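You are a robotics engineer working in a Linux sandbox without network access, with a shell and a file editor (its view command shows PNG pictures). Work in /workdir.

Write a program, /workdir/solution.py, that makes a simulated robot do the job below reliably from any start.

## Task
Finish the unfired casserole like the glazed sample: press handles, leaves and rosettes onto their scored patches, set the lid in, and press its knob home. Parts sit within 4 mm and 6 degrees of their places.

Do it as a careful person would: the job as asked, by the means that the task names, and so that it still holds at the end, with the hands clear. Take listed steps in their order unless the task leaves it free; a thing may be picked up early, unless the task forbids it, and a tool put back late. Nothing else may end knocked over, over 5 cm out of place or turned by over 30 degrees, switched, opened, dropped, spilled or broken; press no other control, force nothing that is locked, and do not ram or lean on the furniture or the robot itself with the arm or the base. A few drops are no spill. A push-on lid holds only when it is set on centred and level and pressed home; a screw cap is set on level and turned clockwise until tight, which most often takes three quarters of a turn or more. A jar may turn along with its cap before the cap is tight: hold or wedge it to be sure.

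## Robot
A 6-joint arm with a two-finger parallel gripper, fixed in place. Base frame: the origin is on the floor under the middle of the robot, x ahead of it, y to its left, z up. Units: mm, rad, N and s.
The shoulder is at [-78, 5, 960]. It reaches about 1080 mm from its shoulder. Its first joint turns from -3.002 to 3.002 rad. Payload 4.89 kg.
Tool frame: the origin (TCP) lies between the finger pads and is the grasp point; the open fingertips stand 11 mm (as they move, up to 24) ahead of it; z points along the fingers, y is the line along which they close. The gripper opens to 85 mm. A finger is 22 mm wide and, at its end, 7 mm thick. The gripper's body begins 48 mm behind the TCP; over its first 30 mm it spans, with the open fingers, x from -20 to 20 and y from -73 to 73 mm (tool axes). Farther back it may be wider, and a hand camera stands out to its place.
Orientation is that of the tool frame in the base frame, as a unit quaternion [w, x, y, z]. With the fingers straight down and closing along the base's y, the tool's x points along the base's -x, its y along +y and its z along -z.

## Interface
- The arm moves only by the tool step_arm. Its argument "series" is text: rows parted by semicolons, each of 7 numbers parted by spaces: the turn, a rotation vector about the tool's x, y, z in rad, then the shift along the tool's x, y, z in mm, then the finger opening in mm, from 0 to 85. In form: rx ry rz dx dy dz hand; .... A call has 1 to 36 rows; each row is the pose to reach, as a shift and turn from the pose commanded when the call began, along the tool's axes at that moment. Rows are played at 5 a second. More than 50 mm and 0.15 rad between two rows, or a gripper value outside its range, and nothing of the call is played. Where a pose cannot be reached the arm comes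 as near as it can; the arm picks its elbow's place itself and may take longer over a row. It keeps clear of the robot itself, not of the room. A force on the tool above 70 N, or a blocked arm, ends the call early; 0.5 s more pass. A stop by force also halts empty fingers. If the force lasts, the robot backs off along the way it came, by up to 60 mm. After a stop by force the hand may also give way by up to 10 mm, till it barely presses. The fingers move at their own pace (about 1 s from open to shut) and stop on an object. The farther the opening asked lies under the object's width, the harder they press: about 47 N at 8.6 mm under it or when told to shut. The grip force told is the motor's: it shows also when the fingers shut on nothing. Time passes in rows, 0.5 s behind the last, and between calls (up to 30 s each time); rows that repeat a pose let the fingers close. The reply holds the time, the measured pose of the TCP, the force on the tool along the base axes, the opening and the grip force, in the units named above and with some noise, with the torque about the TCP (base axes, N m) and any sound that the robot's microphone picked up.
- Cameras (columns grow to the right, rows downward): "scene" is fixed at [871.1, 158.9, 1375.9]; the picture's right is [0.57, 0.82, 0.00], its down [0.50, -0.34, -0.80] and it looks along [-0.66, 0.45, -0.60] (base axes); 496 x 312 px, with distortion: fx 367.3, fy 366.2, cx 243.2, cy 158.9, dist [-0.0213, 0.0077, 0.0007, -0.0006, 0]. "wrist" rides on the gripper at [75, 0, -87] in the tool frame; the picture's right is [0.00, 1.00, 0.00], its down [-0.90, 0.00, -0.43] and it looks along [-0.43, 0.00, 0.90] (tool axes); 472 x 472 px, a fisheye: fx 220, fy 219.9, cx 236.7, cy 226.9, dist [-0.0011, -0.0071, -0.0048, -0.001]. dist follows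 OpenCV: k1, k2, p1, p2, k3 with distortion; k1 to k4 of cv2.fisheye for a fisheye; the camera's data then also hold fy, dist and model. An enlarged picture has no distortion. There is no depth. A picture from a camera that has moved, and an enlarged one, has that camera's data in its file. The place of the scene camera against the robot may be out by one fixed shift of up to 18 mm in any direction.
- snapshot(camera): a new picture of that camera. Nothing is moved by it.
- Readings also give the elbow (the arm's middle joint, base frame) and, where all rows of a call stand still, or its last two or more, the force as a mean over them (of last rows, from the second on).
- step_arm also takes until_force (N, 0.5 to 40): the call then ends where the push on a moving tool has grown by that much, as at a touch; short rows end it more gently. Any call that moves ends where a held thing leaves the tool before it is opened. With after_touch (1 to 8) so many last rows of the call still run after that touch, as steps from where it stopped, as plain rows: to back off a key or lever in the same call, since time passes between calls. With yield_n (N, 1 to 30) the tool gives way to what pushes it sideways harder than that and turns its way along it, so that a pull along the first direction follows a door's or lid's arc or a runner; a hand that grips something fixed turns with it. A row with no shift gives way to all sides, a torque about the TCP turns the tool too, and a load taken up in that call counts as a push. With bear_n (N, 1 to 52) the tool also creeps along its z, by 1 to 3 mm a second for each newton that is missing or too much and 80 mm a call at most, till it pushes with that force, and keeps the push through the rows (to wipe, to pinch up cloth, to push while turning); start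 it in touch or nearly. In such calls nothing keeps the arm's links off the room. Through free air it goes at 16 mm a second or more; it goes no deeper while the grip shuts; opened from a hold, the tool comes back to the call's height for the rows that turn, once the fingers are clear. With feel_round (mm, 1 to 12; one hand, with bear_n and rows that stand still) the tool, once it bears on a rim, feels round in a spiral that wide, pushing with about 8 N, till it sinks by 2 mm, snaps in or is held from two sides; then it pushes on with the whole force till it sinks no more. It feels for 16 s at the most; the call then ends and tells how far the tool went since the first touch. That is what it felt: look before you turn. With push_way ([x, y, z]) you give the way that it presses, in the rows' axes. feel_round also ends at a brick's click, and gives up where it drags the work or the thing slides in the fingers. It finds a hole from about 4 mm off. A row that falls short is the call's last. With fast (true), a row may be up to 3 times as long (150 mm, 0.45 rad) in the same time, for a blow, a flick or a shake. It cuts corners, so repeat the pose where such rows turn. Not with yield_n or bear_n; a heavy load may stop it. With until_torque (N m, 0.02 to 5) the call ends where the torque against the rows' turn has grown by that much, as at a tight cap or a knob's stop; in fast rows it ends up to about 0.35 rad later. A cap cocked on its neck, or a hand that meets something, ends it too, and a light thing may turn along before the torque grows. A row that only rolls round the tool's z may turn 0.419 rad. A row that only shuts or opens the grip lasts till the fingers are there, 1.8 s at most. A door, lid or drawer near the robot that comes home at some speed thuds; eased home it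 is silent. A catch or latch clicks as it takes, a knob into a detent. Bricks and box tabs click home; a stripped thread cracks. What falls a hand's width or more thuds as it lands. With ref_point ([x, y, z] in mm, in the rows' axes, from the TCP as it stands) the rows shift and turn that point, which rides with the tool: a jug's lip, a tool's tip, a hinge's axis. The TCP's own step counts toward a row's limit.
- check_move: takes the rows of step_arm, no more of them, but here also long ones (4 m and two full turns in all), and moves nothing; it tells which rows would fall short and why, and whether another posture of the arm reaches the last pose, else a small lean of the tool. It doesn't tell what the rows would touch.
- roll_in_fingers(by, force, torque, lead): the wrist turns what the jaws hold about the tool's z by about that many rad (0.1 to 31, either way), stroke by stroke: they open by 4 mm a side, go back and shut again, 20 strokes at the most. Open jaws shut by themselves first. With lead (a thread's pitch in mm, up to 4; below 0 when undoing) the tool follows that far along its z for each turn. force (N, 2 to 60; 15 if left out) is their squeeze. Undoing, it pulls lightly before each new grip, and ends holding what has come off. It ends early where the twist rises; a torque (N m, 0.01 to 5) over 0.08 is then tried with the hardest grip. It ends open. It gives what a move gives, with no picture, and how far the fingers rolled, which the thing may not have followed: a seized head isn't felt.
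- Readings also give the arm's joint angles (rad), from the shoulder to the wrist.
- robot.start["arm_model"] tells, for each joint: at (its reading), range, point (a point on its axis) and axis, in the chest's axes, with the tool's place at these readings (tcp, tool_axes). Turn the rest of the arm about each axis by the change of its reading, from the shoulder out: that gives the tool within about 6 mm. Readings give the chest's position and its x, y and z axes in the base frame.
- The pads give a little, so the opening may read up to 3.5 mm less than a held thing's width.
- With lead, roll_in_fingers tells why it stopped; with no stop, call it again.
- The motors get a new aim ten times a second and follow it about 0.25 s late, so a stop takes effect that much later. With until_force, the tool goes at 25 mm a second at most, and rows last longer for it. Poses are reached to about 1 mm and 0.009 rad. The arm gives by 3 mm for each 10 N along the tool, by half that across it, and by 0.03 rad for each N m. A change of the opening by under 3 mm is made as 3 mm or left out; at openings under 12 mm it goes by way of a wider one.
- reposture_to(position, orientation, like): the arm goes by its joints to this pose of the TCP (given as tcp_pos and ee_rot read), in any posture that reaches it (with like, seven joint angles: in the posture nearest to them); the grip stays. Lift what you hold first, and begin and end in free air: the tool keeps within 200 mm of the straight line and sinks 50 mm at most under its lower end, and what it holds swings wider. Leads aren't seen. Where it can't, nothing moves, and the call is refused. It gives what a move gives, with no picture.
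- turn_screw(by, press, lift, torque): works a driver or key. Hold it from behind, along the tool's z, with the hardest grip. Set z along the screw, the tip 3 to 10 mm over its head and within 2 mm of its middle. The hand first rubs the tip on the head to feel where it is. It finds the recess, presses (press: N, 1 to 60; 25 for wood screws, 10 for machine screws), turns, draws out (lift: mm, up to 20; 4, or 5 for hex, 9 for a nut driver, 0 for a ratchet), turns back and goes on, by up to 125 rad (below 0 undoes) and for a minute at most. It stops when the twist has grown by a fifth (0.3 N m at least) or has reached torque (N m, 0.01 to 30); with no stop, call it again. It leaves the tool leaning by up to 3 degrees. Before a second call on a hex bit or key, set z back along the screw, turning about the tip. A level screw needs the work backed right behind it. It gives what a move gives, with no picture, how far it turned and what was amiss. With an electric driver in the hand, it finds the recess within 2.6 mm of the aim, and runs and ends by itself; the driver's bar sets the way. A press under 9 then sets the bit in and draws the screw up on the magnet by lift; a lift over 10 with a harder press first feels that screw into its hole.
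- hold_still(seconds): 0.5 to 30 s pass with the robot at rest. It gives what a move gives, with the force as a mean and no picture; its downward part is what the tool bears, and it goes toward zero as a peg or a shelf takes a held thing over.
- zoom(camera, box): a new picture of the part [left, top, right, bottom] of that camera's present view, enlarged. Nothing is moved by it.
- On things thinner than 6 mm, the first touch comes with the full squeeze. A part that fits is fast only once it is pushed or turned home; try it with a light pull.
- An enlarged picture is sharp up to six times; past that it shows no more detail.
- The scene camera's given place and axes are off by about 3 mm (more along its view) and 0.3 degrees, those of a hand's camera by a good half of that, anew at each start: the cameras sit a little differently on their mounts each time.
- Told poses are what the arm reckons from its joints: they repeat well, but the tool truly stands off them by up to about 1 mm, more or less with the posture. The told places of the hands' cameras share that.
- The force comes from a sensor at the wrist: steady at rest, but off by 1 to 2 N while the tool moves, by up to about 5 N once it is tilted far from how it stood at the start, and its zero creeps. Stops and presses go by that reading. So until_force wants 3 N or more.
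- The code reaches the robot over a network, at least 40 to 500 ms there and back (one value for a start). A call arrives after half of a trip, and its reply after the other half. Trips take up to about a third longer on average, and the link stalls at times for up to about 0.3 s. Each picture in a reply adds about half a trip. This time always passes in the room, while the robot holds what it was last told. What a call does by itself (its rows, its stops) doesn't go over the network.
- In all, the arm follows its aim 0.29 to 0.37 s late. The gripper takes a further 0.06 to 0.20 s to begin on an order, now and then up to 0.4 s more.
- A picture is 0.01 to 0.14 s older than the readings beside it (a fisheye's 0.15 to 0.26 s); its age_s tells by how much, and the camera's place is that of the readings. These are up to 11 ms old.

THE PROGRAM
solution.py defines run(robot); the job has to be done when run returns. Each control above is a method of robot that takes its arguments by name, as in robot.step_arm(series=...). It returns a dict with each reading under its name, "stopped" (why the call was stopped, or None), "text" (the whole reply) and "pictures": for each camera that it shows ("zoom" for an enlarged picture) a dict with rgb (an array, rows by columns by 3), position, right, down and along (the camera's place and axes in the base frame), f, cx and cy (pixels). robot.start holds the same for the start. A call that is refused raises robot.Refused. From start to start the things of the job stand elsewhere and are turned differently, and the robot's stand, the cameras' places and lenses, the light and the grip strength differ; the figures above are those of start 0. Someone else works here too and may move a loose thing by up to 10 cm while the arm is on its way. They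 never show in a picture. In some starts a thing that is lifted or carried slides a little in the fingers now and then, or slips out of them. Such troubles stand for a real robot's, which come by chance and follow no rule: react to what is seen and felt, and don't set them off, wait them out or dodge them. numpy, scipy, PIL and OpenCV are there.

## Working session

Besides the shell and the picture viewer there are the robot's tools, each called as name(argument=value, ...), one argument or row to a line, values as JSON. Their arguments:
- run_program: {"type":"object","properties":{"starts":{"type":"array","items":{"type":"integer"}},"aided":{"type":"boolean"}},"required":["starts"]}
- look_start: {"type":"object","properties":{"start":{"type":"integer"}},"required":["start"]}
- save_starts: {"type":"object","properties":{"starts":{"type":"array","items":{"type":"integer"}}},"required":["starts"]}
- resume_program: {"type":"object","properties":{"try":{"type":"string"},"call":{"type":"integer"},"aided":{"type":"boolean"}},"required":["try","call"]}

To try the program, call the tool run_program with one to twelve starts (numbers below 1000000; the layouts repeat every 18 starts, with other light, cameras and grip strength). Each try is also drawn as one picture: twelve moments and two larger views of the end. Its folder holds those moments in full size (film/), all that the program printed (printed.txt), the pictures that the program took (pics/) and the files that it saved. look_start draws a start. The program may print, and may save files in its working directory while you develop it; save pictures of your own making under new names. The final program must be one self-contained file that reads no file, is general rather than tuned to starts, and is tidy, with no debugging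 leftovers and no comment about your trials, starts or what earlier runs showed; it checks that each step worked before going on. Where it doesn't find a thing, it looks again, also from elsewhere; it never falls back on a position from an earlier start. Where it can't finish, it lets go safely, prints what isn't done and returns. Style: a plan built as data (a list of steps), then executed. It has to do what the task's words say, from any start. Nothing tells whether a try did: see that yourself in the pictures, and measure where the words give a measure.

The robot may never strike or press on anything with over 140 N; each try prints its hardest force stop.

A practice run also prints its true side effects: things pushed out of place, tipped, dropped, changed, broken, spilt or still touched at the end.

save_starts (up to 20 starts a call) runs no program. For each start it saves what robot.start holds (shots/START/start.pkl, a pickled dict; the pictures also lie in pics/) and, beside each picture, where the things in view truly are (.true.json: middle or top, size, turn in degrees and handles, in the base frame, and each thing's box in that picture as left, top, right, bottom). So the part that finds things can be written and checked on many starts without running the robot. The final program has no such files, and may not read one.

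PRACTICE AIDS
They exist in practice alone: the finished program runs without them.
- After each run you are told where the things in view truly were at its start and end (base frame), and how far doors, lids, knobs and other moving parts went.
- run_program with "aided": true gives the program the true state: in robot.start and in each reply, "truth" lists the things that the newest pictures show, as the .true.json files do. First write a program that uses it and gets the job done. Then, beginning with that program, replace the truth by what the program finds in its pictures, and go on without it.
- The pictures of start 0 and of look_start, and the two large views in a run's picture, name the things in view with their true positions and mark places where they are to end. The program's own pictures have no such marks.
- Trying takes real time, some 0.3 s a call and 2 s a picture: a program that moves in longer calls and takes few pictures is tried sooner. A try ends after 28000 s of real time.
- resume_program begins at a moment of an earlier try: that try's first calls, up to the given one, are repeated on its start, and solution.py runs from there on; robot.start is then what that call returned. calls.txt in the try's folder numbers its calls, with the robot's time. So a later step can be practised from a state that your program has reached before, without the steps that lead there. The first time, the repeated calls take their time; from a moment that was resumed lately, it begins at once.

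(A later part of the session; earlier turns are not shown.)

View /workdir/runs/014_start16/film.png

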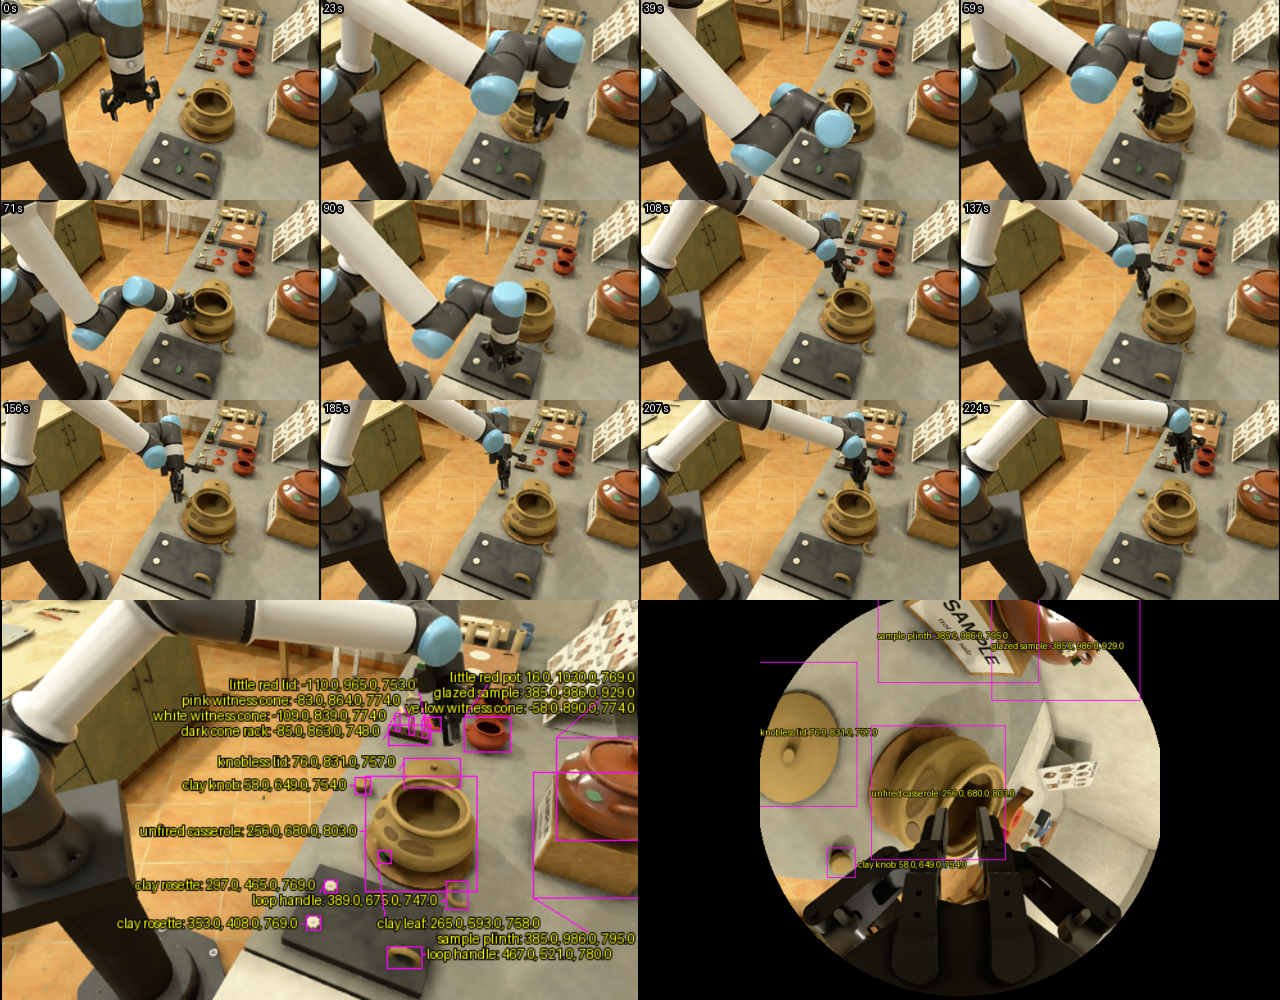

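```bash
cd /workdir; sed -n 1,30p runs/014_start16/calls.txt | cut -c1-200; python - <<'EOF'
import pickle
s=pickle.load(open('shots/16/start.pkl','rb'))
print(s.keys()); print(s['arm_model']); print(s['text'])
EOF
```

```text
1 1.5 s step_arm
2 6.1 s step_arm
3 7.6 s step_arm
4 7.8 s snapshot
5 10.6 s step_arm
6 13.3 s step_arm
7 14.8 s step_arm
8 16.4 s step_arm
9 23.0 s step_arm
10 25.4 s step_arm
11 26.7 s step_arm
12 27.9 s step_arm
13 29.6 s step_arm
14 32.6 s step_arm
15 34.4 s step_arm
16 34.6 s snapshot
17 36.8 s step_arm
18 38.8 s step_arm
19 38.9 s snapshot
20 40.3 s step_arm
21 41.5 s step_arm
22 45.2 s step_arm
23 46.8 s step_arm
24 46.9 s snapshot
25 48.9 s step_arm
26 51.5 s step_arm
27 52.8 s step_arm
28 54.4 s step_arm
29 58.7 s step_arm
30 61.1 s step_arm
dict_keys(['stopped', 'text', 't', 'tcp_pos', 'ee_rot', 'force', 'wrist_torque', 'grip_width', 'finger_force', 'joint angles', 'elbow', 'chest position', 'chest axes', 'pictures', 'arm_model'])
{'at': [0.61401, -0.12025, 0.0, 2.02493, 1.90538, 1.57045, 0.61436], 'range': [[-2.96706, 2.96706], [-1.65806, 1.95477], [0.0, 0.0], [0.03491, 2.86234], [-1.15192, 4.76475], [-2.96706, 2.96706], [-3.05433, 3.05433]], 'point': [[60.0, 0.0, 0.0], [-19.5, 112.8, 0.0], [-19.5, 112.8, 0.0], [14.3, -23.7, 421.9], [317.0, 189.7, 293.5], [243.8, 293.5, 293.5], [325.6, 351.2, 193.5]], 'axis': [[0.0, 0.0, 1.0], [-0.5762, 0.8173, 0.0], [0.0, 0.0, 0.0], [-0.5762, 0.8173, 0.0], [0.5762, -0.8173, 0.0], [-0.8173, -0.5762, -0.0006], [0.0003, 0.0006, -1.0]], 'slides': [False, False, False, False, False, False, False], 'tcp': [325.6, 351.3, 51.5], 'tool_axes': [[-1.0, 0.0003, -0.0003], [0.0003, 1.0, 0.0006], [0.0003, 0.0006, -1.0]]}
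t: 0.0
tcp_pos: [325.7, 351.3, 1011.6]
ee_rot: [0.0, 0.0, 1.0, 0.0]
force: [0.0, 0.0, 0.0]
wrist_torque: [0.0, 0.0, 0.0]
grip_width: 85.1
finger_force: 0.0
joint angles: [0.614, -0.12, 0.0, 2.025, 1.906, 1.571, 0.614]
elbow: [14.1, -24.2, 1381.9]
chest position: [0.1, 0.1, 960.1]
chest axes: [[1.0, 0.0, 0.0], [0.0, 1.0, 0.0], [0.0, 0.0, 1.0]]
```

```bash
cd /workdir; cat > dev/lib1.py <<'EOF'
import numpy as np, cv2, pickle
from scipy.spatial.transform import Rotation as Rot
UP=np.array([0,0,1.])
def unit(v):
    v=np.asarray(v,float); return v/np.linalg.norm(v)
def frame(z,x):
    z=unit(z); x=unit(np.asarray(x,float)-z*(np.asarray(x,float)@z)); return np.column_stack([x,np.cross(z,x),z])
def E(az): return np.array([np.cos(np.radians(az)),np.sin(np.radians(az)),0])
def rotvec(R): return Rot.from_matrix(R).as_rotvec()
def rotmat(v): return Rot.from_rotvec(v).as_matrix()
def project(p,X):
    d=np.atleast_2d(X)-p['position']
    c=np.stack([d@p['right'],d@p['down'],d@p['along']],-1)
    if p.get('model')=='fisheye':
        r=np.hypot(c[:,0],c[:,1])+1e-9; th=np.arctan2(r,c[:,2]); k=p['dist']
        td=th*(1+k[0]*th**2+k[1]*th**4+k[2]*th**6+k[3]*th**8)
        xy=c[:,:2]*(td/r)[:,None]
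    else:
        xy=c[:,:2]/c[:,2:]
        if 'dist' in p:
            k=p['dist']; x,y=xy.T; r2=x*x+y*y; s=1+k[0]*r2+k[1]*r2**2+k[4]*r2**3
            xy=np.stack([x*s+2*k[2]*x*y+k[3]*(r2+2*x*x), y*s+k[2]*(r2+2*y*y)+2*k[3]*x*y],-1)
    return xy*[p['f'],p.get('fy',p['f'])]+[p['cx'],p['cy']]
CAM_P=np.array([75.,0,-87]); CAM_R=np.array([[0,1,0],[-0.9017,0,-0.4324],[-0.4324,0,0.9017]]).T
MODEL={'at': [0.61401, -0.12025, 0.0, 2.02493, 1.90538, 1.57045, 0.61436], 'range': [[-2.96706, 2.96706], [-1.65806, 1.95477], [0.0, 0.0], [0.03491, 2.86234], [-1.15192, 4.76475], [-2.96706, 2.96706], [-3.05433, 3.05433]], 'point': [[60.0, 0.0, 0.0], [-19.5, 112.8, 0.0], [-19.5, 112.8, 0.0], [14.3, -23.7, 421.9], [317.0, 189.7, 293.5], [243.8, 293.5, 293.5], [325.6, 351.2, 193.5]], 'axis': [[0.0, 0.0, 1.0], [-0.5762, 0.8173, 0.0], [0.0, 0.0, 0.0], [-0.5762, 0.8173, 0.0], [0.5762, -0.8173, 0.0], [-0.8173, -0.5762, -0.0006], [0.0003, 0.0006, -1.0]], 'tcp': [325.6, 351.3, 51.5], 'tool_axes': [[-1.0, 0.0003, -0.0003], [0.0003, 1.0, 0.0006], [0.0003, 0.0006, -1.0]]}
class Kin:
    def __init__(s,start):
        m=start.get('arm_model',MODEL); A=np.array(start['chest axes'],float).T; o=np.array(start['chest position'],float)
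        s.use=[i for i,a in enumerate(m['axis']) if np.linalg.norm(a)>0.5]
        s.at=np.array(m['at'])[s.use]; s.range=np.array(m['range'])[s.use]
        s.point=np.array(m['point'])[s.use]@A.T+o; s.axis=np.array([unit(A@m['axis'][i]) for i in s.use])
        s.tcp=A@m['tcp']+o; s.tool=Rot.from_matrix(A@np.array(m['tool_axes']).T).as_matrix()
    def fk(s,q):
        R=np.eye(3); t=np.zeros(3); axes=[]; pts=[]
        for a,c,d in zip(s.axis,s.point,q-s.at):
            axes.append(R@a); pts.append(R@c+t); Q=rotmat(a*d); t=t+R@(c-Q@c); R=R@Q
        p=R@s.tcp+t
        return p,R@s.tool,np.hstack([np.cross(axes,p-np.array(pts)),300*np.array(axes)]).T
    def ik(s,p,R,q):
        q=np.array(q,float)
        for _ in range(60):
            p1,R1,J=s.fk(q); e=np.r_[p-p1,300*rotvec(R@R1.T)]
            if np.linalg.norm(e)<0.2: break
            d=np.linalg.solve(J.T@J+25*np.eye(6),J.T@e); q+=d/max(1,np.abs(d).max()/0.35)
            q[:5]=np.clip(q[:5],s.range[:5,0],s.range[:5,1])
        q[5]=(q[5]+np.pi)%(2*np.pi)-np.pi
        return q,np.linalg.norm(e)<0.5 and abs(q[5])<s.range[5,1]-0.03
class Arm:
    def __init__(s,robot):
        s.r=robot; s.kin=Kin(robot.start); s.take(robot.start); s.cp,s.cR=s.p,s.R; s.hand=85.; s.log=[]; s.f0=np.zeros(3)
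    def take(s,o):
        if 'tcp_pos' in o:
            s.o=o; s.p=np.array(o['tcp_pos'],float); w,x,y,z=o['ee_rot']; s.R=Rot.from_quat([x,y,z,w]).as_matrix()
            s.q=np.array(o['joint angles'])[s.kin.use]; s.w=o['grip_width']
        return o
    def play(s,poses,**kw):
        rows=';'.join(' '.join(f'{v:.4f}' for v in [*rotvec(s.cR.T@R),*(s.cR.T@(p-s.cp)),h]) for p,R,h in poses)
        o=s.take(s.r.step_arm(series=rows,**kw))
        if o['stopped'] or 'bear_n' in kw: s.cp,s.cR=s.p,s.R
        else: s.cp,s.cR=poses[-1][:2]
        s.hand=poses[-1][2]
        return o
    def go(s,p,R=None,hand=None,step=40,turn=0.13,hold=1,**kw):
        R=s.cR if R is None else R; hand=s.hand if hand is None else hand; p=np.array(p,float)
        rv=rotvec(s.cR.T@R); n=int(max(1,np.ceil(np.linalg.norm(p-s.cp)/step),np.ceil(np.linalg.norm(rv)/turn)))
        Rs=[s.cR@rotmat(rv*k/n) for k in range(1,n+1)]
        if np.linalg.norm(rv)>0.3:
            q,ok=s.kin.ik(p,R,s.q)
            if not ok: print('unreachable',p.round(),q.round(2))
            fine=[s.kin.fk(s.q+(q-s.q)*k/20)[1] for k in range(21)]
            n=int(max(n,np.ceil(20*max(np.linalg.norm(rotvec(a.T@b)) for a,b in zip(fine,fine[1:]))/turn)))
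            Rs=[s.kin.fk(s.q+(q-s.q)*k/n)[1] for k in range(1,n)]+[R]
        ps=[(s.cp+(p-s.cp)*(k+1)/n,Rs[k],hand) for k in range(n)]; ps+=[ps[-1]]*hold
        for i in range(0,len(ps),36):
            o=s.play(ps[i:i+36],**kw)
            if o['stopped']:
                if 'until_force' not in kw: print('STOP',o['stopped'][:70])
                break
        if not o['stopped'] and np.linalg.norm(s.p-p)>8: print('short',p.round(),(s.p-p).round())
        return o
    def stay(s,n=4,hand=None,**kw): return s.play([(s.cp,s.cR,s.hand if hand is None else hand)]*n,**kw)
    def zero(s): s.f0=np.array(s.stay(4)['mean force'])
    def F(s): return np.array(s.o.get('mean force',s.o['force']))-s.f0
    def snap(s,cam='wrist',tag=''):
        o=s.r.snapshot(camera=cam); q=o['pictures'][cam]; s.log.append(dict(q,kind=cam,tag=tag,p=s.p,R=s.R,w=s.w,truth=o.get('truth'))); s.truth=o.get('truth'); return q
    def zoom(s,X,rad,cam='wrist',tag=''):
        q=s.view(cam); u=project(q,X)[0]; h=max(39.5,rad/np.linalg.norm(X-q['position'])*q['f'])
        o=s.r.zoom(camera=cam,box=[int(u[0]-h),int(u[1]-h),int(u[0]+h),int(u[1]+h)])
        z=o['pictures']['zoom']; s.log.append(dict(z,kind='zoom',tag=tag,p=s.p,R=s.R,w=s.w,truth=o.get('truth'))); s.truth=o.get('truth'); return z
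    def view(s,cam):
        q=dict(s.r.start.get('pictures',{}).get(cam) or dict(f=220.,fy=220.,cx=236.,cy=230.,dist=[0,0,0,0],model='fisheye'))
        if cam=='wrist':
            A=s.R@CAM_R; q.update(position=s.p+s.R@CAM_P,right=A[:,0],down=A[:,1],along=A[:,2])
        return q
    def save(s): pickle.dump(s.log,open('log.pkl','wb'))
def thing(tr,n,k=0): return [t for t in tr if t['name']==n][k]
def extra(o): return ' | '.join(l for l in o['text'].split('\n') if not l.startswith(('chest','elbow','joint','ee_rot','t:','tcp','force','mean','wrist','grip','finger','stopped in')))[:150]
class Seat:
    def __init__(s,a,c,az,h):
        s.a=a; s.c=np.array([*c[:2],0.]); s.az=az; s.h=h; s.n=unit(E(az)+UP); s.ds=unit(E(az)-UP); s.tg=E(az+90); s.Q=s.c+E(az)*87.6+UP*833; s.B=np.array([s.tg,s.ds,-s.n])
    def at(s,out,ds=0,tg=0): return s.Q+s.n*(s.h+out)+s.ds*ds+s.tg*tg
    def rep(s,tag):
        a=s.a; print(tag,'t',a.o['t'],'pos',np.round(s.B@(a.p-s.at(0)),1),'F',np.round(s.B@a.F(),1),a.w,extra(a.o))
    def tru(s,cam='scene'):
        s.a.snap(cam); out=[]; c=s.c.copy()
        for t in s.a.truth:
            if t['name']=='unfired casserole': c[:2]=t['centre'][:2]
        for t in s.a.truth:
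            d=np.array(t['centre'])-c
            if np.hypot(*d[:2])<135 and t['centre'][2]>790 and t['name']!='unfired casserole':
                out.append(f"{t['name'][5:9]} r{np.hypot(*d[:2]):.1f} az{np.degrees(np.arctan2(d[1],d[0]))%360:.1f} z{t['centre'][2]:.0f} y{t['yaw']:.0f} t{t['tilt']}")
        print('   ',c[:2],' | '.join(out)); return c
EOF
cat > dev/e12.py <<'EOF'
def run(robot):
    a=Arm(robot); a.hand=36; s=Seat(a,(244,678),243,27.5)
    a.cp=a.p; s.tru()
    a.go(s.at(20),frame(-s.n,-UP)); a.go(s.at(0.5),step=10); a.zero(); s.rep('at')
    a.stay(6,hand=19); s.rep('grip'); s.tru()
    for k in range(1,9):
        a.go(s.at(0.5+1.5*k),hold=4); s.rep('pull')
    s.tru()
EOF
cat dev/lib1.py dev/e12.py > solution.py; sed -n 90,97p runs/013_start16/calls.txt
```

```text
90 149.7 s step_arm
91 151.0 s step_arm
92 152.8 s step_arm
93 156.6 s step_arm
94 158.3 s step_arm
95 158.4 s snapshot
96 160.9 s step_arm
97 162.6 s step_arm
```

resume_program(
  try="runs/013_start16",
  call=95,
  aided=true,
)

```text
start 16: the program ran to its end; ended at 181 s after 15 calls; force stops 0; side effects: none; picture: runs/015_start16/film.png
truly, at the start (base frame, mm): loop handle middle [410.0, 578.0, 780.0], turned 45.0 degrees; loop handle middle [467.0, 521.0, 780.0], turned 45.0 degrees; clay leaf middle [354.0, 521.0, 769.0], turned -45.0 degrees; clay leaf middle [410.0, 465.0, 769.0], turned -45.0 degrees; clay rosette middle [297.0, 465.0, 769.0], turned -45.0 degrees; clay rosette middle [353.0, 408.0, 769.0], turned -45.0 degrees; knobless lid middle [76.0, 831.0, 757.0], turned -4.0 degrees; clay knob middle [58.0, 649.0, 754.0], turned -123.0 degrees; slate slab middle [382.0, 493.0, 752.0], turned -45.0 degrees; red tape gun middle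 [562.0, 342.0, 769.0], turned 55.0 degrees; unfired casserole middle [244.0, 675.0, 803.0], turned -45.0 degrees
truly, at the end (base frame, mm): loop handle middle [338.0, 602.0, 751.0], turned 50.0 degrees; loop handle middle [467.0, 521.0, 780.0], turned 45.0 degrees; clay leaf middle [245.0, 509.0, 748.0], turned 154.0 degrees; clay leaf middle [126.0, 661.0, 744.0], turned 154.0 degrees; clay rosette middle [218.0, 591.0, 836.0], turned 69.0 degrees; clay rosette middle [144.0, 602.0, 744.0], turned 59.0 degrees; knobless lid middle [76.0, 831.0, 757.0], turned -4.0 degrees; clay knob middle [58.0, 649.0, 754.0], turned -123.0 degrees; unfired casserole middle [251.0, 675.0, 803.0], turned -38.0 degrees; slate slab middle [382.0, 493.0, 752.0], turned -45.0 degrees; pink witness cone middle [-83.0, 864.0, 774.0], turned -45.0 degrees; white witness cone middle [-109.0, 839.0, 774.0], turned -45.0 degrees; yellow witness cone middle [-58.0, 890.0, 774.0], turned -45.0 degrees; dark cone rack middle [-85.0, 863.0, 748.0], turned 45.0 degrees; red tape gun middle [562.0, 342.0, 769.0], turned 55.0 degrees
truly, parts that move: brown carton left wall turns from 90 (shut) to 0 (open) degrees: 2 at the start, 2 to 2 on the way, 2 at the end; brown carton left top flap turns from 90 (shut) to 0 (open) degrees: 0 at the start, 0 to 0 on the way, 0 at the end
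    [244. 679.] rose r90.4 az242.3 z836 y63 t46 | rose r90.8 az206.8 z836 y26 t46
at t 163.8 pos [ 3.8 -2.9 -3.8] F [0. 0. 0.] 37.6 
grip t 166.1 pos [ 3.3 -3.6 -3.7] F [-1.5 -1.1  0. ] 19.6 
    [251. 675.] rose r90.2 az248.6 z836 y69 t46
pull t 168.1 pos [ 3.3 -3.  -3.2] F [-2.7 -0.3  5.2] 19.6 
pull t 169.8 pos [ 3.1 -1.9 -2.9] F [-3.2  1.7  8.8] 19.6 
pull t 171.6 pos [ 2.6 -0.5 -3. ] F [-4.9  4.8 13. ] 19.6 
pull t 173.3 pos [ 2.  -0.3 -3.6] F [-5.7  6.1 14.7] 19.3 
pull t 175.1 pos [ 2.   1.1 -4.2] F [-6.   7.7 18.2] 18.7 
pull t 176.8 pos [ 2.1  1.1 -5.7] F [-5.6  8.2 19.7] 18.7 
pull t 178.6 pos [ 2.3  1.1 -7.1] F [-5.6  8.2 19.7] 18.7 
pull t 180.3 pos [ 2.2  1.  -8.4] F [-5.6  8.1 19.8] 18.7 
    [251. 675.] rose r90.2 az248.6 z836 y69 t46
```

```bash
cd /workdir; sed -n 73,82p runs/013_start16/calls.txt
```

```text
73 122.3 s step_arm
74 124.0 s step_arm
75 124.2 s snapshot
76 126.8 s step_arm
77 128.6 s step_arm
78 128.7 s zoom
79 128.9 s snapshot
80 130.4 s step_arm
81 131.5 s step_arm
82 135.7 s step_arm
```

resume_program(
  try="runs/013_start16",
  call=79,
  aided=true,
)

```text
start 16: the program ran to its end; ended at 150 s after 15 calls; force stops 0; side effects: cas rosette0 is still touched; picture: runs/016_start16/film.png
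truly, at the start (base frame, mm): loop handle middle [410.0, 578.0, 780.0], turned 45.0 degrees; loop handle middle [467.0, 521.0, 780.0], turned 45.0 degrees; clay leaf middle [354.0, 521.0, 769.0], turned -45.0 degrees; clay leaf middle [410.0, 465.0, 769.0], turned -45.0 degrees; clay rosette middle [297.0, 465.0, 769.0], turned -45.0 degrees; clay rosette middle [353.0, 408.0, 769.0], turned -45.0 degrees; knobless lid middle [76.0, 831.0, 757.0], turned -4.0 degrees; clay knob middle [58.0, 649.0, 754.0], turned -123.0 degrees; slate slab middle [382.0, 493.0, 752.0], turned -45.0 degrees; red tape gun middle [562.0, 342.0, 769.0], turned 55.0 degrees; unfired casserole middle [244.0, 675.0, 803.0], turned -45.0 degrees
truly, at the end (base frame, mm): loop handle middle [325.0, 599.0, 751.0], turned 44.0 degrees; loop handle middle [467.0, 521.0, 780.0], turned 45.0 degrees; clay leaf middle [245.0, 509.0, 748.0], turned 154.0 degrees; clay leaf middle [128.0, 679.0, 750.0], turned -164.0 degrees; clay rosette middle [199.0, 591.0, 845.0], turned 63.0 degrees; clay rosette middle [353.0, 408.0, 769.0], turned -45.0 degrees; knobless lid middle [76.0, 831.0, 757.0], turned -4.0 degrees; clay knob middle [58.0, 649.0, 754.0], turned -123.0 degrees; unfired casserole middle [244.0, 678.0, 803.0], turned -45.0 degrees; slate slab middle [382.0, 493.0, 752.0], turned -45.0 degrees; pink witness cone middle [-83.0, 864.0, 774.0], turned -45.0 degrees; white witness cone middle [-109.0, 839.0, 774.0], turned -45.0 degrees; yellow witness cone middle [-58.0, 890.0, 774.0], turned -45.0 degrees; dark cone rack middle [-85.0, 863.0, 748.0], turned 45.0 degrees; red tape gun middle [562.0, 342.0, 769.0], turned 55.0 degrees
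truly, parts that move: brown carton left wall turns from 90 (shut) to 0 (open) degrees: 2 at the start, 2 to 2 on the way, 2 at the end; brown carton left top flap turns from 90 (shut) to 0 (open) degrees: 0 at the start, 0 to 0 on the way, 0 at the end
    [244. 678.] rose r89.5 az242.0 z836 y63 t46
at t 133.3 pos [-0.   1.  -0.5] F [0. 0. 0.] 36.0 
grip t 135.8 pos [ 0.2  0.9 -0.7] F [-0.4 -0.1 -0.2] 23.9 
    [244. 678.] rose r89.9 az242.9 z836 y63 t46
pull t 137.8 pos [ 0.2  0.  -1.3] F [-0.1 -0.3  0.2] 23.9 
pull t 139.5 pos [ 0.3  0.1 -3.2] F [-0.2  0.   0.3] 23.9 
pull t 141.3 pos [-0.5  0.3 -4.6] F [-0.   0.1  0.5] 23.9 
pull t 143.0 pos [-0.4  0.3 -6.5] F [ 0.1 -0.   0.5] 23.9 
pull t 144.8 pos [-0.2  0.3 -7.6] F [-0.   0.1  0.6] 23.9 
pull t 146.5 pos [-0.2  0.1 -9.4] F [-0.1 -0.2  0.6] 23.9 
pull t 148.3 pos [ -0.1   0.  -10.6] F [-0.1 -0.   0.7] 23.9 
pull t 150.0 pos [  0.2   0.3 -12.5] F [ 0.  -0.1  0.8] 23.9 
    [244. 678.] rose r97.9 az242.7 z845 y63 t46
```

```bash
cd /workdir; cat > dev/e13.py <<'EOF'
def run(robot):
    a=Arm(robot); a.hand=36; s=Seat(a,(244,678.5),242.6,27.5)
    a.go(s.at(20),frame(-s.n,-UP),hand=0,hold=6); a.go(s.at(9),step=10); a.zero(); s.rep('at')
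    a.go(s.at(0),step=0.5,until_force=2); s.rep('touch'); p0=a.cp.copy()
    for k in range(1,9):
        a.go(p0+(-s.n+0.4*s.ds)*2*k,hold=3); s.rep('push')
        if abs(a.F()@s.n)>32: break
    c=s.tru()
    a.go(p0+s.n*15,step=5); a.stay(6,hand=36)
    c=s.tru(); s=Seat(a,c,242.6,27.5)
    a.go(s.at(0.7),step=5); a.zero(); a.stay(6,hand=0); s.rep('grip')
    for k in range(1,5):
        a.go(s.at(0.7+2*k),hold=4); s.rep('pull')
    s.tru()
EOF
cat dev/lib1.py dev/e13.py > solution.py
```

```text
(no output)
```

resume_program(
  try="runs/013_start16",
  call=79,
  aided=true,
)

```text
start 16: the program ran to its end; ended at 169 s after 24 calls; force stops 0; side effects: cas rosette0 is still touched; picture: runs/017_start16/film.png
truly, at the start (base frame, mm): loop handle middle [410.0, 578.0, 780.0], turned 45.0 degrees; loop handle middle [467.0, 521.0, 780.0], turned 45.0 degrees; clay leaf middle [354.0, 521.0, 769.0], turned -45.0 degrees; clay leaf middle [410.0, 465.0, 769.0], turned -45.0 degrees; clay rosette middle [297.0, 465.0, 769.0], turned -45.0 degrees; clay rosette middle [353.0, 408.0, 769.0], turned -45.0 degrees; knobless lid middle [76.0, 831.0, 757.0], turned -4.0 degrees; clay knob middle [58.0, 649.0, 754.0], turned -123.0 degrees; slate slab middle [382.0, 493.0, 752.0], turned -45.0 degrees; red tape gun middle [562.0, 342.0, 769.0], turned 55.0 degrees; unfired casserole middle [244.0, 675.0, 803.0], turned -45.0 degrees
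truly, at the end (base frame, mm): loop handle middle [325.0, 603.0, 751.0], turned 43.0 degrees; loop handle middle [467.0, 521.0, 780.0], turned 45.0 degrees; clay leaf middle [245.0, 509.0, 748.0], turned 154.0 degrees; clay leaf middle [119.0, 682.0, 744.0], turned -149.0 degrees; clay rosette middle [203.0, 602.0, 842.0], turned 62.0 degrees; clay rosette middle [353.0, 408.0, 769.0], turned -45.0 degrees; knobless lid middle [76.0, 831.0, 757.0], turned -4.0 degrees; clay knob middle [58.0, 649.0, 754.0], turned -123.0 degrees; unfired casserole middle [248.0, 687.0, 803.0], turned -45.0 degrees; slate slab middle [382.0, 493.0, 752.0], turned -45.0 degrees; pink witness cone middle [-83.0, 864.0, 774.0], turned -45.0 degrees; yellow witness cone middle [-58.0, 890.0, 774.0], turned -45.0 degrees; white witness cone middle [-109.0, 839.0, 774.0], turned -45.0 degrees; dark cone rack middle [-85.0, 863.0, 748.0], turned 45.0 degrees; glazed sample middle [385.0, 986.0, 929.0], turned -45.0 degrees; sample plinth middle [385.0, 986.0, 795.0], turned -45.0 degrees
at t 134.1 pos [-0.6  0.4 -9.2] F [0. 0. 0.] 0.0 
touch t 137.2 pos [ 0.1  0.2 -4.6] F [ 0.1  0.  -0.5] 0.0 
push t 138.7 pos [ 0.1  0.4 -4.4] F [ 0.3 -1.2 -5.7] 0.0 
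push t 140.3 pos [-0.1  0.2 -4.1] F [  0.9  -2.5 -11.1] 0.0 
push t 141.8 pos [-0.3  0.5 -3.7] F [  0.8  -3.9 -13.5] 0.0 
push t 143.4 pos [ 0.   0.6 -2.7] F [ -0.1  -3.7 -17. ] 0.0 
push t 144.9 pos [-0.4  0.8 -1.7] F [  1.2  -5.1 -17.4] 0.0 
short [196. 585. 844.] [-2. -2.  8.]
push t 146.5 pos [-0.4  1.1  0.2] F [ -0.5  -6.  -18.4] 0.0 
short [196. 586. 842.] [-2. -3.  9.]
push t 148.0 pos [-0.4  2.2  1. ] F [  0.8  -6.1 -21.2] 0.0 
short [196. 586. 840.] [-2. -3.  9.]
push t 149.6 pos [-0.4  2.7  2. ] F [ -0.3  -7.2 -25.9] 0.0 
    [247. 686.] rose r89.5 az242.0 z836 y62 t46
    [248. 687.] rose r90.4 az242.3 z836 y62 t46
grip t 161.4 pos [-0.1  0.3 -0.8] F [-0.2 -0.  -0.2] 23.9 
pull t 163.2 pos [-0.1  0.3 -2.2] F [0.3 0.  0. ] 23.9 
pull t 164.9 pos [ 0.  -0.4 -4.9] F [ 0.3 -0.1  0.3] 23.9 
pull t 166.7 pos [ 0.1  0.3 -6.8] F [ 0.1 -0.2  0.3] 23.9 
pull t 168.4 pos [-0.1  0.3 -8.7] F [ 0.5 -0.3 -0.2] 23.9 
    [248. 687.] rose r96.2 az242.1 z842 y62 t46
```

```bash
cd /workdir; cat > dev/e14.py <<'EOF'
def run(robot):
    a=Arm(robot); a.hand=36; s=Seat(a,(244,678.5),242.6,27.5)
    a.go(s.at(20,0,25),frame(-s.n,-UP),hand=0,hold=6); a.go(s.at(0,0,23),step=10); a.zero(); s.rep('at')
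    for k in range(1,9):
        a.go(s.at(0,0,23-1.5*k),hold=4); s.rep('nudge'); s.tru()
EOF
cat dev/lib1.py dev/e14.py > solution.py
```

```text
(no output)
```

resume_program(
  try="runs/013_start16",
  call=79,
  aided=true,
)

```text
start 16: the program ran to its end; ended at 150 s after 19 calls; force stops 0; side effects: none; picture: runs/018_start16/film.png
truly, at the start (base frame, mm): loop handle middle [410.0, 578.0, 780.0], turned 45.0 degrees; loop handle middle [467.0, 521.0, 780.0], turned 45.0 degrees; clay leaf middle [354.0, 521.0, 769.0], turned -45.0 degrees; clay leaf middle [410.0, 465.0, 769.0], turned -45.0 degrees; clay rosette middle [297.0, 465.0, 769.0], turned -45.0 degrees; clay rosette middle [353.0, 408.0, 769.0], turned -45.0 degrees; knobless lid middle [76.0, 831.0, 757.0], turned -4.0 degrees; clay knob middle [58.0, 649.0, 754.0], turned -123.0 degrees; slate slab middle [382.0, 493.0, 752.0], turned -45.0 degrees; red tape gun middle [562.0, 342.0, 769.0], turned 55.0 degrees; unfired casserole middle [244.0, 675.0, 803.0], turned -45.0 degrees
truly, at the end (base frame, mm): 
at t 134.2 pos [22.7  0.4 -0.1] F [0. 0. 0.] 0.0 
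nudge t 136.2 pos [21.6  0.3 -0.1] F [0.2 0.2 0.3] 0.0 
    [244. 678.] rose r89.5 az242.0 z836 y63 t46
nudge t 138.1 pos [19.7  0.4 -0.3] F [ 0.2 -0.2  0.2] 0.0 
    [244. 678.] rose r89.5 az242.0 z836 y63 t46
nudge t 140.1 pos [18.7  0.5 -0.4] F [ 0.4 -0.1  0.3] 0.0 
    [244. 678.] rose r89.5 az242.0 z836 y63 t46
nudge t 142.0 pos [17.4 -0.2  0.2] F [ 2.9 -0.2 -0. ] 0.0 
    [244. 678.] rose r89.5 az242.0 z836 y62 t46
nudge t 144.0 pos [16.5  0.  -0.1] F [ 4.3 -0.1  0. ] 0.0 
    [243. 679.] rose r90.4 az242.3 z836 y62 t46
nudge t 146.0 pos [14.6  0.2 -0.5] F [ 4.4 -0.1 -0.4] 0.0 
    [242. 679.] rose r89.9 az241.4 z836 y62 t46
nudge t 148.0 pos [12.4  0.2  0.1] F [ 1.4 -0.1 -0.3] 0.0 
    [244.  678.5] 
nudge t 149.9 pos [11.3  0.2 -0.1] F [0.3 0.1 0.4] 0.0 
    [244.  678.5]
```

```bash
cd /workdir; sed -n 9,16p runs/013_start16/calls.txt; cat > dev/trial.py <<'EOF'
def state(a,name,c):
    a.snap('scene'); c=np.array(c,float)
    for t in a.truth:
        if t['name']=='unfired casserole': c[:2]=t['centre'][:2]
    best=None
    for t in a.truth:
        if t['name']==name and np.linalg.norm(np.array(t['centre'])-a.p)<60: best=t
    if best is None:
        a.snap('wrist')
        for t in a.truth:
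            if t['name']==name and np.linalg.norm(np.array(t['centre'])-a.p)<60: best=t
    return c,best
def trials(a,name,c,az,h,w,plan):
    for T in plan:
        T=dict(dict(D=5,ratio=0.25,dwell=5,unload=0,ds=0,tg=0,grip=0,op=8,rx=0,ry=0,rz=0),**T); show={k:v for k,v in T.items() if v!=dict(D=-1,ratio=0.25,dwell=5,unload=0,ds=0,tg=0,grip=0,op=8,rx=0,ry=0,rz=0)[k]}
        s=Seat(a,c,az,h); R=frame(-s.n,s.tg*np.sign(s.tg@a.R[:,0])); R=rotmat(np.radians(T['rx']*s.tg+T['ry']*s.ds+T['rz']*s.n))@R
        a.go(s.at(4,T['ds'],T['tg']),R,hand=T['grip'],hold=2); a.zero()
        a.go(s.at(-4,T['ds'],T['tg']),step=0.5,until_force=2); p0=a.cp.copy(); t0=(s.B@(a.p-s.at(0)))[2]
        a.go(p0+(-s.n+T['ratio']*s.ds)*T['D'],hold=T['dwell']); F=s.B@a.F(); pos=s.B@(a.p-s.at(0)); tq=a.o['wrist_torque']; ex=extra(a.o)
        if T['unload']: a.go(a.p,hold=2); F2=s.B@a.F()
        c,b0=state(a,name,c)
        a.stay(6,hand=w+T['op']); ex+=extra(a.o)
        c,b1=state(a,name,c)
        def loc(b):
            if b is None: return None
            s2=Seat(a,c,az,0); return np.round(s2.B@(np.array(b['centre'])-s2.Q),0).astype(int).tolist()+[b['tilt'],int(b['yaw'])]
        print(show,'touch',t0.round(1),'pos',pos.round(1),'F',F.round(1),loc(b0),'->',loc(b1),c[:2],ex)
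        if b1 is None: return
        s=Seat(a,c,az,h); a.go(s.at(0,0.5*T['ds'],0),frame(-s.n,R[:,0])); a.stay(5,hand=0)
        if a.w<5: print('lost'); return
EOF
cat > dev/e15.py <<'EOF'
def run(robot):
    a=Arm(robot); a.hand=0
    plan=[dict(D=D) for D in (2,3,4,5,7)]+[dict(D=D,unload=1) for D in (3,5,7)]+[dict(D=5,ds=d) for d in (1.5,3,-1.5)]+[dict(D=4,dwell=20)]
    trials(a,'loop handle',(244,675),315,38,12,plan)
EOF
cat dev/lib1.py dev/trial.py dev/e15.py > solution.py
```

```text
9 15.9 s step_arm
10 17.3 s step_arm
11 18.6 s step_arm
12 20.4 s step_arm
13 24.0 s step_arm
14 25.7 s step_arm
15 25.9 s snapshot
16 28.6 s step_arm
```

resume_program(
  try="runs/013_start16",
  call=11,
  aided=true,
)

```text
start 16: the program ran to its end; ended at 91 s after 45 calls; force stops 0; side effects: none; picture: runs/019_start16/film.png
truly, at the start (base frame, mm): loop handle middle [410.0, 578.0, 780.0], turned 45.0 degrees; loop handle middle [467.0, 521.0, 780.0], turned 45.0 degrees; clay leaf middle [354.0, 521.0, 769.0], turned -45.0 degrees; clay leaf middle [410.0, 465.0, 769.0], turned -45.0 degrees; clay rosette middle [297.0, 465.0, 769.0], turned -45.0 degrees; clay rosette middle [353.0, 408.0, 769.0], turned -45.0 degrees; knobless lid middle [76.0, 831.0, 757.0], turned -4.0 degrees; clay knob middle [58.0, 649.0, 754.0], turned -123.0 degrees; slate slab middle [382.0, 493.0, 752.0], turned -45.0 degrees; red tape gun middle [562.0, 342.0, 769.0], turned 55.0 degrees; unfired casserole middle [244.0, 675.0, 803.0], turned -45.0 degrees
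truly, at the end (base frame, mm): loop handle middle [309.0, 590.0, 754.0], turned 125.0 degrees; loop handle middle [467.0, 521.0, 780.0], turned 45.0 degrees; clay leaf middle [354.0, 521.0, 769.0], turned -45.0 degrees; clay leaf middle [410.0, 465.0, 769.0], turned -45.0 degrees; clay rosette middle [297.0, 465.0, 769.0], turned -45.0 degrees; clay rosette middle [353.0, 408.0, 769.0], turned -45.0 degrees; knobless lid middle [76.0, 831.0, 757.0], turned -4.0 degrees; clay knob middle [58.0, 649.0, 754.0], turned -123.0 degrees; unfired casserole middle [243.0, 676.0, 803.0], turned -45.0 degrees; slate slab middle [382.0, 493.0, 752.0], turned -45.0 degrees; glazed sample middle [385.0, 986.0, 929.0], turned -45.0 degrees; sample plinth middle [385.0, 986.0, 795.0], turned -45.0 degrees
{'D': 2} touch -0.3 pos [0.5 1.  0.4] F [-1.5  0.1 -4.7] [1, 0, -15, 46, 45] -> [1, 0, -15, 46, 45] [244. 675.] 
{'D': 3} touch -0.3 pos [0.3 0.3 0. ] F [-2.7 -0.9 -6. ] [0, -1, -15, 46, 45] -> [-1, 4, -15, 46, 45] [245. 675.] 
{'D': 4} touch 0.3 pos [0.2 1.6 2.4] F [-1.4  0.9 -5.5] [-1, 2, -15, 46, 45] -> [-1, 2, -15, 46, 45] [244. 676.] 
{'D': 5} touch 0.5 pos [ 0.5 -0.2  1.6] F [-2.3 -3.3 -9.6] [1, -1, -14, 46, 45] -> [1, 4, -15, 44, 45] [244. 675.] 
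{'D': 7} touch 2.4 pos [0.3 1.6 8.9] F [-0.1  0.2 -4.9] [1, 3, -13, 45, 45] -> [0, 10, -8, 57, 43] [243. 676.] 
lost
```

```bash
cd /workdir; python - <<'EOF'
s=open('dev/trial.py').read()
s=s.replace("        c,b0=state(a,name,c)\n","""        if T.get('pull'):
            p1=a.p.copy(); out=[]
            for k in range(5):
                a.go(p1+s.n*0.8*k,hold=3); out.append(((s.B@(a.p-s.at(0)))[2].round(1),(s.B@a.F()).round(1).tolist()))
            print('PULL',F.round(1),[(float(u),v) for u,v in out]); continue
        c,b0=state(a,name,c)
""")
s=s.replace("if v!=dict(D=-1,ratio=0.25,dwell=5,unload=0,ds=0,tg=0,grip=0,op=8,rx=0,ry=0,rz=0)[k]","if v!=dict(D=-1,ratio=0.25,dwell=5,unload=0,ds=0,tg=0,grip=0,op=8,rx=0,ry=0,rz=0).get(k)")
open('dev/trial.py','w').write(s)
EOF
cat > dev/e15.py <<'EOF'
def run(robot):
    a=Arm(robot); a.hand=0
    plan=[dict(D=2,pull=1),dict(D=1,pull=1),dict(D=2.5,pull=1)]+[dict(D=D,ratio=0) for D in (0.01,0.5,1,1,1.5,1.5,2,2,2,2.5,2.5)]+[dict(D=2,ratio=0,unload=1)]*3
    trials(a,'loop handle',(244,675),315,38,12,plan)
EOF
cat dev/lib1.py dev/trial.py dev/e15.py > solution.py
```

```text
(no output)
```

resume_program(
  try="runs/013_start16",
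  call=11,
  aided=true,
)

```text
start 16: the program ran to its end; ended at 267 s after 156 calls; force stops 0; side effects: cas handle0 is still touched; picture: runs/020_start16/film.png
truly, at the start (base frame, mm): loop handle middle [410.0, 578.0, 780.0], turned 45.0 degrees; loop handle middle [467.0, 521.0, 780.0], turned 45.0 degrees; clay leaf middle [354.0, 521.0, 769.0], turned -45.0 degrees; clay leaf middle [410.0, 465.0, 769.0], turned -45.0 degrees; clay rosette middle [297.0, 465.0, 769.0], turned -45.0 degrees; clay rosette middle [353.0, 408.0, 769.0], turned -45.0 degrees; knobless lid middle [76.0, 831.0, 757.0], turned -4.0 degrees; clay knob middle [58.0, 649.0, 754.0], turned -123.0 degrees; slate slab middle [382.0, 493.0, 752.0], turned -45.0 degrees; red tape gun middle [562.0, 342.0, 769.0], turned 55.0 degrees; unfired casserole middle [244.0, 675.0, 803.0], turned -45.0 degrees
truly, at the end (base frame, mm): loop handle middle [315.0, 605.0, 844.0], turned 44.0 degrees; loop handle middle [467.0, 521.0, 780.0], turned 45.0 degrees; clay leaf middle [354.0, 521.0, 769.0], turned -45.0 degrees; clay leaf middle [410.0, 465.0, 769.0], turned -45.0 degrees; clay rosette middle [297.0, 465.0, 769.0], turned -45.0 degrees; clay rosette middle [353.0, 408.0, 769.0], turned -45.0 degrees; knobless lid middle [76.0, 831.0, 757.0], turned -4.0 degrees; clay knob middle [58.0, 649.0, 754.0], turned -123.0 degrees; unfired casserole middle [244.0, 674.0, 803.0], turned -46.0 degrees; slate slab middle [382.0, 493.0, 752.0], turned -45.0 degrees; glazed sample middle [385.0, 986.0, 929.0], turned -45.0 degrees; sample plinth middle [385.0, 986.0, 795.0], turned -45.0 degrees
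PULL [-1.5  0.1 -4.7] [(0.5, [0.4, -0.2, -0.2]), (-0.9, [-0.1, -0.2, 0.5]), (-0.9, [-0.1, -0.2, 0.3]), (-2.2, [0.1, -0.1, 0.1]), (-2.2, [0.0, -0.2, 0.1])]
PULL [-2.4 -0.4 -2.5] [(0.3, [0.3, 0.3, -0.4]), (-0.1, [0.2, 0.1, -0.1]), (-1.7, [0.3, -0.1, -0.1]), (-1.7, [0.3, 0.0, -0.1]), (-3.5, [0.2, -0.0, -0.2])]
PULL [ 0.6 -0.2 -5.6] [(0.7, [1.2, 1.9, -2.3]), (0.1, [-0.1, 0.3, -0.2]), (-1.2, [0.1, 0.1, -0.3]), (-1.4, [0.2, -0.1, -0.3]), (-2.7, [-0.0, -0.1, -0.2])]
{'D': 0.01, 'ratio': 0} touch 0.8 pos [-0.2 -0.8  0.8] F [ 0.1  0.1 -0.4] [-1, -2, -15, 46, 45] -> [-1, 2, -15, 45, 45] [245. 675.] 
{'D': 0.5, 'ratio': 0} touch 0.1 pos [-0.1  0.2  0.1] F [ 0.1 -0.1 -1. ] [-1, 0, -15, 44, 45] -> [-1, 4, -15, 46, 45] [245. 675.] 
{'D': 1, 'ratio': 0} touch -0.0 pos [-0.3  0.3  0.5] F [-0.4  1.7 -2. ] [0, -1, -15, 43, 45] -> [0, 0, -14, 46, 45] [245. 674.] 
{'D': 1, 'ratio': 0} touch 0.6 pos [ 0.  -0.5  0.8] F [ 0.7  0.7 -3.4] [-1, -1, -14, 46, 45] -> [-1, -1, -14, 46, 45] [245. 674.] 
{'D': 1.5, 'ratio': 0} touch 0.4 pos [ 0.3 -0.   0.7] F [-1.8  0.5 -4.3] [0, -1, -15, 46, 45] -> [0, 3, -15, 46, 45] [245. 674.] 
{'D': 1.5, 'ratio': 0} touch -0.1 pos [0.6 0.2 1.2] F [-0.9  1.9 -2.3] [0, -1, -15, 44, 45] -> [0, 3, -15, 45, 45] [245. 674.] 
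{'D': 2, 'ratio': 0} touch -0.4 pos [-0.3  0.4  0.5] F [-0.3  1.2 -2.4] [-1, 0, -15, 44, 45] -> [-1, 4, -15, 46, 45] [245. 674.] 
{'D': 2, 'ratio': 0} touch 0.5 pos [-0.   0.7  1.6] F [-0.2  1.6 -2.8] [0, 1, -15, 43, 44] -> [0, 3, -15, 46, 44] [244. 674.] 
{'D': 2, 'ratio': 0} touch 0.5 pos [-0.1  0.2  1.6] F [-0.2  1.4 -2.6] [0, -1, -15, 44, 44] -> [-1, 0, -15, 46, 44] [244. 674.] 
{'D': 2.5, 'ratio': 0} touch -0.2 pos [ 0.5 -0.5  0.5] F [-1.1  0.5 -6.4] [0, -1, -15, 46, 44] -> [0, -1, -15, 46, 44] [244. 674.] 
{'D': 2.5, 'ratio': 0} touch 0.5 pos [-0.   0.3  0.8] F [-2.7 -1.4 -6.1] [1, 0, -15, 46, 44] -> [1, 0, -15, 46, 44] [244. 674.] 
{'D': 2, 'ratio': 0, 'unload': 1} touch -0.1 pos [ 0.4 -0.   0.1] F [-2.1  0.8 -4.6] [0, -1, -15, 46, 45] -> [0, 3, -15, 46, 45] [245. 674.] 
{'D': 2, 'ratio': 0, 'unload': 1} touch 0.4 pos [0.4 1.3 1.1] F [-0.1  1.6 -3.3] [1, 1, -15, 45, 44] -> [1, 5, -15, 46, 44] [244. 674.] 
{'D': 2, 'ratio': 0, 'unload': 1} touch 1.3 pos [-0.1  0.1  2.3] F [-1.4  2.1 -3.5] [1, -1, -15, 45, 44] -> [1, 3, -15, 45, 44] [244. 674.]
```

```bash
cd /workdir; cat > dev/trial.py <<'EOF'
def state(a,name,c):
    a.snap('scene'); c=np.array(c,float)
    for t in a.truth:
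        if t['name']=='unfired casserole': c[:2]=t['centre'][:2]
    best=None
    for t in a.truth:
        if t['name']==name and np.linalg.norm(np.array(t['centre'])-a.p)<60: best=t
    if best is None:
        a.snap('wrist')
        for t in a.truth:
            if t['name']==name and np.linalg.norm(np.array(t['centre'])-a.p)<60: best=t
    return c,best
DEF=dict(D=2.5,ratio=0.15,dwell=4,ds=0,tg=0,grip=0,op=8,rx=0,ry=0,rz=0,mode='plain')
def trials(a,name,c,az,h,w,plan):
    last=None
    for T in plan:
        if T!=last: print('\n',T)
        last=T; T=dict(DEF,**T)
        s=Seat(a,c,az,h); R=frame(-s.n,s.tg*np.sign(s.tg@a.R[:,0])); R=rotmat(np.radians(T['rx']*s.tg+T['ry']*s.ds+T['rz']*s.n))@R
        a.go(s.at(3,T['ds'],T['tg']),R,hold=1); a.zero(); t0=np.array(a.o['wrist_torque'])
        a.go(s.at(-4,T['ds'],T['tg']),step=0.5,until_force=2); p0=a.cp.copy()
        m=T['mode']; op=w+T['op']
        if m=='bear':
            a.stay(T['dwell'],bear_n=T['D'])
        else: a.go(p0+(-s.n+T['ratio']*s.ds)*T['D'],hold=T['dwell'])
        F=s.B@a.F(); tq=s.B@(np.array(a.o['wrist_torque'])-t0)
        c,b0=state(a,name,c); p=a.cp.copy()
        if m in('plain','bear'): a.stay(5,hand=op)
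        elif m=='advance': a.play([(p-s.n*0.7*k,R,a.hand if k<2 else op) for k in range(1,5)]+[(p-s.n*2.8,R,op)]*2)
        elif m=='up': a.play([(p-s.ds*T['op']/2,R,op)]*8); a.go(a.p+s.ds*T['op']/2,hold=3)
        elif m=='down': a.play([(p+s.ds*T['op']/2,R,op)]*5)
        elif m=='two': a.stay(5,hand=w+0.5); a.stay(5,hand=op)
        c,b1=state(a,name,c)
        def loc(b):
            s2=Seat(a,c,az,0); return np.round(s2.B@(np.array(b['centre'])-s2.Q),0).astype(int).tolist()+[b['tilt']]
        if b1 is None: print('gone'); return
        l0,l1=loc(b0),loc(b1)
        print('STUCK' if l1[1]-l0[1]<2 and abs(l1[3]-46)<3 else 'slid ',*F.round(1),'|',*(tq*1000).round().astype(int),'|',*l0,'>',*l1)
        s=Seat(a,c,az,h); a.go(s.at(0,1,0),frame(-s.n,R[:,0])); a.stay(4,hand=T['grip'])
        if a.w<w-4: print('lost'); return
EOF
cat > dev/e15.py <<'EOF'
def run(robot):
    a=Arm(robot); a.hand=0
    plan=[dict(mode='advance')]*5+[dict(mode='up')]*5+[dict(mode='down')]*5+[dict(mode='two')]*5+[dict(dwell=25,D=2)]*4+[dict(grip=9)]*6+[dict(mode='bear',D=3,dwell=8)]*4
    trials(a,'loop handle',(244,675),315,38,12,plan)
EOF
cat dev/lib1.py dev/trial.py dev/e15.py > solution.py
```

```text
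(no output)
```

resume_program(
  try="runs/013_start16",
  call=11,
  aided=true,
)

```text
start 16: the program ran to its end; ended at 209 s after 131 calls; force stops 0; side effects: none; picture: runs/021_start16/film.png
truly, at the start (base frame, mm): loop handle middle [410.0, 578.0, 780.0], turned 45.0 degrees; loop handle middle [467.0, 521.0, 780.0], turned 45.0 degrees; clay leaf middle [354.0, 521.0, 769.0], turned -45.0 degrees; clay leaf middle [410.0, 465.0, 769.0], turned -45.0 degrees; clay rosette middle [297.0, 465.0, 769.0], turned -45.0 degrees; clay rosette middle [353.0, 408.0, 769.0], turned -45.0 degrees; knobless lid middle [76.0, 831.0, 757.0], turned -4.0 degrees; clay knob middle [58.0, 649.0, 754.0], turned -123.0 degrees; slate slab middle [382.0, 493.0, 752.0], turned -45.0 degrees; red tape gun middle [562.0, 342.0, 769.0], turned 55.0 degrees; unfired casserole middle [244.0, 675.0, 803.0], turned -45.0 degrees
truly, at the end (base frame, mm): loop handle middle [323.0, 586.0, 751.0], turned 87.0 degrees; loop handle middle [467.0, 521.0, 780.0], turned 45.0 degrees; clay leaf middle [354.0, 521.0, 769.0], turned -45.0 degrees; clay leaf middle [410.0, 465.0, 769.0], turned -45.0 degrees; clay rosette middle [297.0, 465.0, 769.0], turned -45.0 degrees; clay rosette middle [353.0, 408.0, 769.0], turned -45.0 degrees; knobless lid middle [76.0, 831.0, 757.0], turned -4.0 degrees; clay knob middle [58.0, 649.0, 754.0], turned -123.0 degrees; unfired casserole middle [245.0, 675.0, 803.0], turned -45.0 degrees; slate slab middle [382.0, 493.0, 752.0], turned -45.0 degrees; glazed sample middle [385.0, 986.0, 929.0], turned -45.0 degrees; sample plinth middle [385.0, 986.0, 795.0], turned -45.0 degrees

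 {'mode': 'advance'}
slid  -2.2 0.6 -6.8 | 28 -85 15 | 1 0 -15 45 > 1 5 -15 45
slid  0.2 1.0 -4.0 | -49 -22 8 | 0 1 -15 43 > 0 4 -14 46
slid  -0.2 2.5 -3.1 | -226 -61 19 | 0 2 -16 45 > 0 5 -15 46
STUCK -1.2 1.7 -3.5 | 7 -29 1 | -1 0 -15 45 > -1 0 -15 46
STUCK -2.3 -0.7 -6.1 | 57 27 -13 | 0 -1 -15 46 > 0 -1 -15 46

 {'mode': 'up'}
STUCK -0.1 -2.1 -5.0 | -85 -6 34 | 0 -1 -15 46 > 0 -1 -15 46
STUCK -3.0 -1.2 -6.2 | 0 80 -80 | 0 -1 -15 46 > 0 -1 -15 46
STUCK -1.1 -0.7 -4.8 | -7 -74 -24 | -1 -1 -14 46 > -1 -1 -14 46
STUCK -2.5 -0.9 -5.9 | -21 -33 -23 | -1 0 -15 46 > -1 0 -15 46
slid  -2.6 -0.8 -6.1 | -7 -87 3 | -1 0 -15 46 > -1 4 -15 46

 {'mode': 'down'}
STUCK -1.2 1.4 -3.6 | -42 -51 9 | -1 0 -15 44 > -1 0 -15 46
STUCK -2.9 -1.5 -6.0 | -106 39 -11 | -1 0 -15 46 > -1 0 -15 46
STUCK -2.7 -1.2 -5.7 | -304 -10 -60 | -1 -2 -15 46 > -1 -2 -15 46
slid  0.5 -0.2 -5.6 | -148 102 12 | 0 -1 -15 46 > -1 10 -15 31
lost
```

```bash
cd /workdir; cat > dev/e16.py <<'EOF'
def run(robot):
    a=Arm(robot); a.hand=0; c=(244,675,0)
    for i in range(12):
        s=Seat(a,c,315,38); R=frame(-s.n,s.tg*np.sign(s.tg@a.R[:,0]))
        a.go(s.at(3),R,hold=1); a.zero()
        if i==0:
            T=np.array([[*a.stay(1)['wrist_torque'],*a.o['force']] for k in range(8)]); print('free',T.std(0).round(3))
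        a.go(s.at(-4),step=0.5,until_force=2); p0=a.cp.copy()
        a.go(p0+(-s.n+0.15*s.ds)*(1.5+(i%3)*0.5),hold=4); F=s.B@a.F()
        if i in(1,2):
            T=np.array([[*a.stay(1)['wrist_torque'],*a.o['force']] for k in range(8)]); print('load',T.std(0).round(3)); a.stay(4); F=s.B@a.F()
        if i<8:
            o=a.go(a.cp+s.n*6,step=0.3,until_force=round(-F[2]+1.5,1))
        else:
            o=a.go(a.cp+s.tg*5*(-1)**i,step=0.3,until_force=4)
        F1=s.B@a.F(); st=(o['stopped'] or '')[:18]; a.stay(4)
        print(F.round(1),st,F1.round(1),(s.B@a.F()).round(1),(s.B@(a.p-s.at(0))).round(1))
        c,b=state(a,'loop handle',c)
EOF
cat dev/lib1.py dev/trial.py dev/e16.py > solution.py
```

```text
(no output)
```

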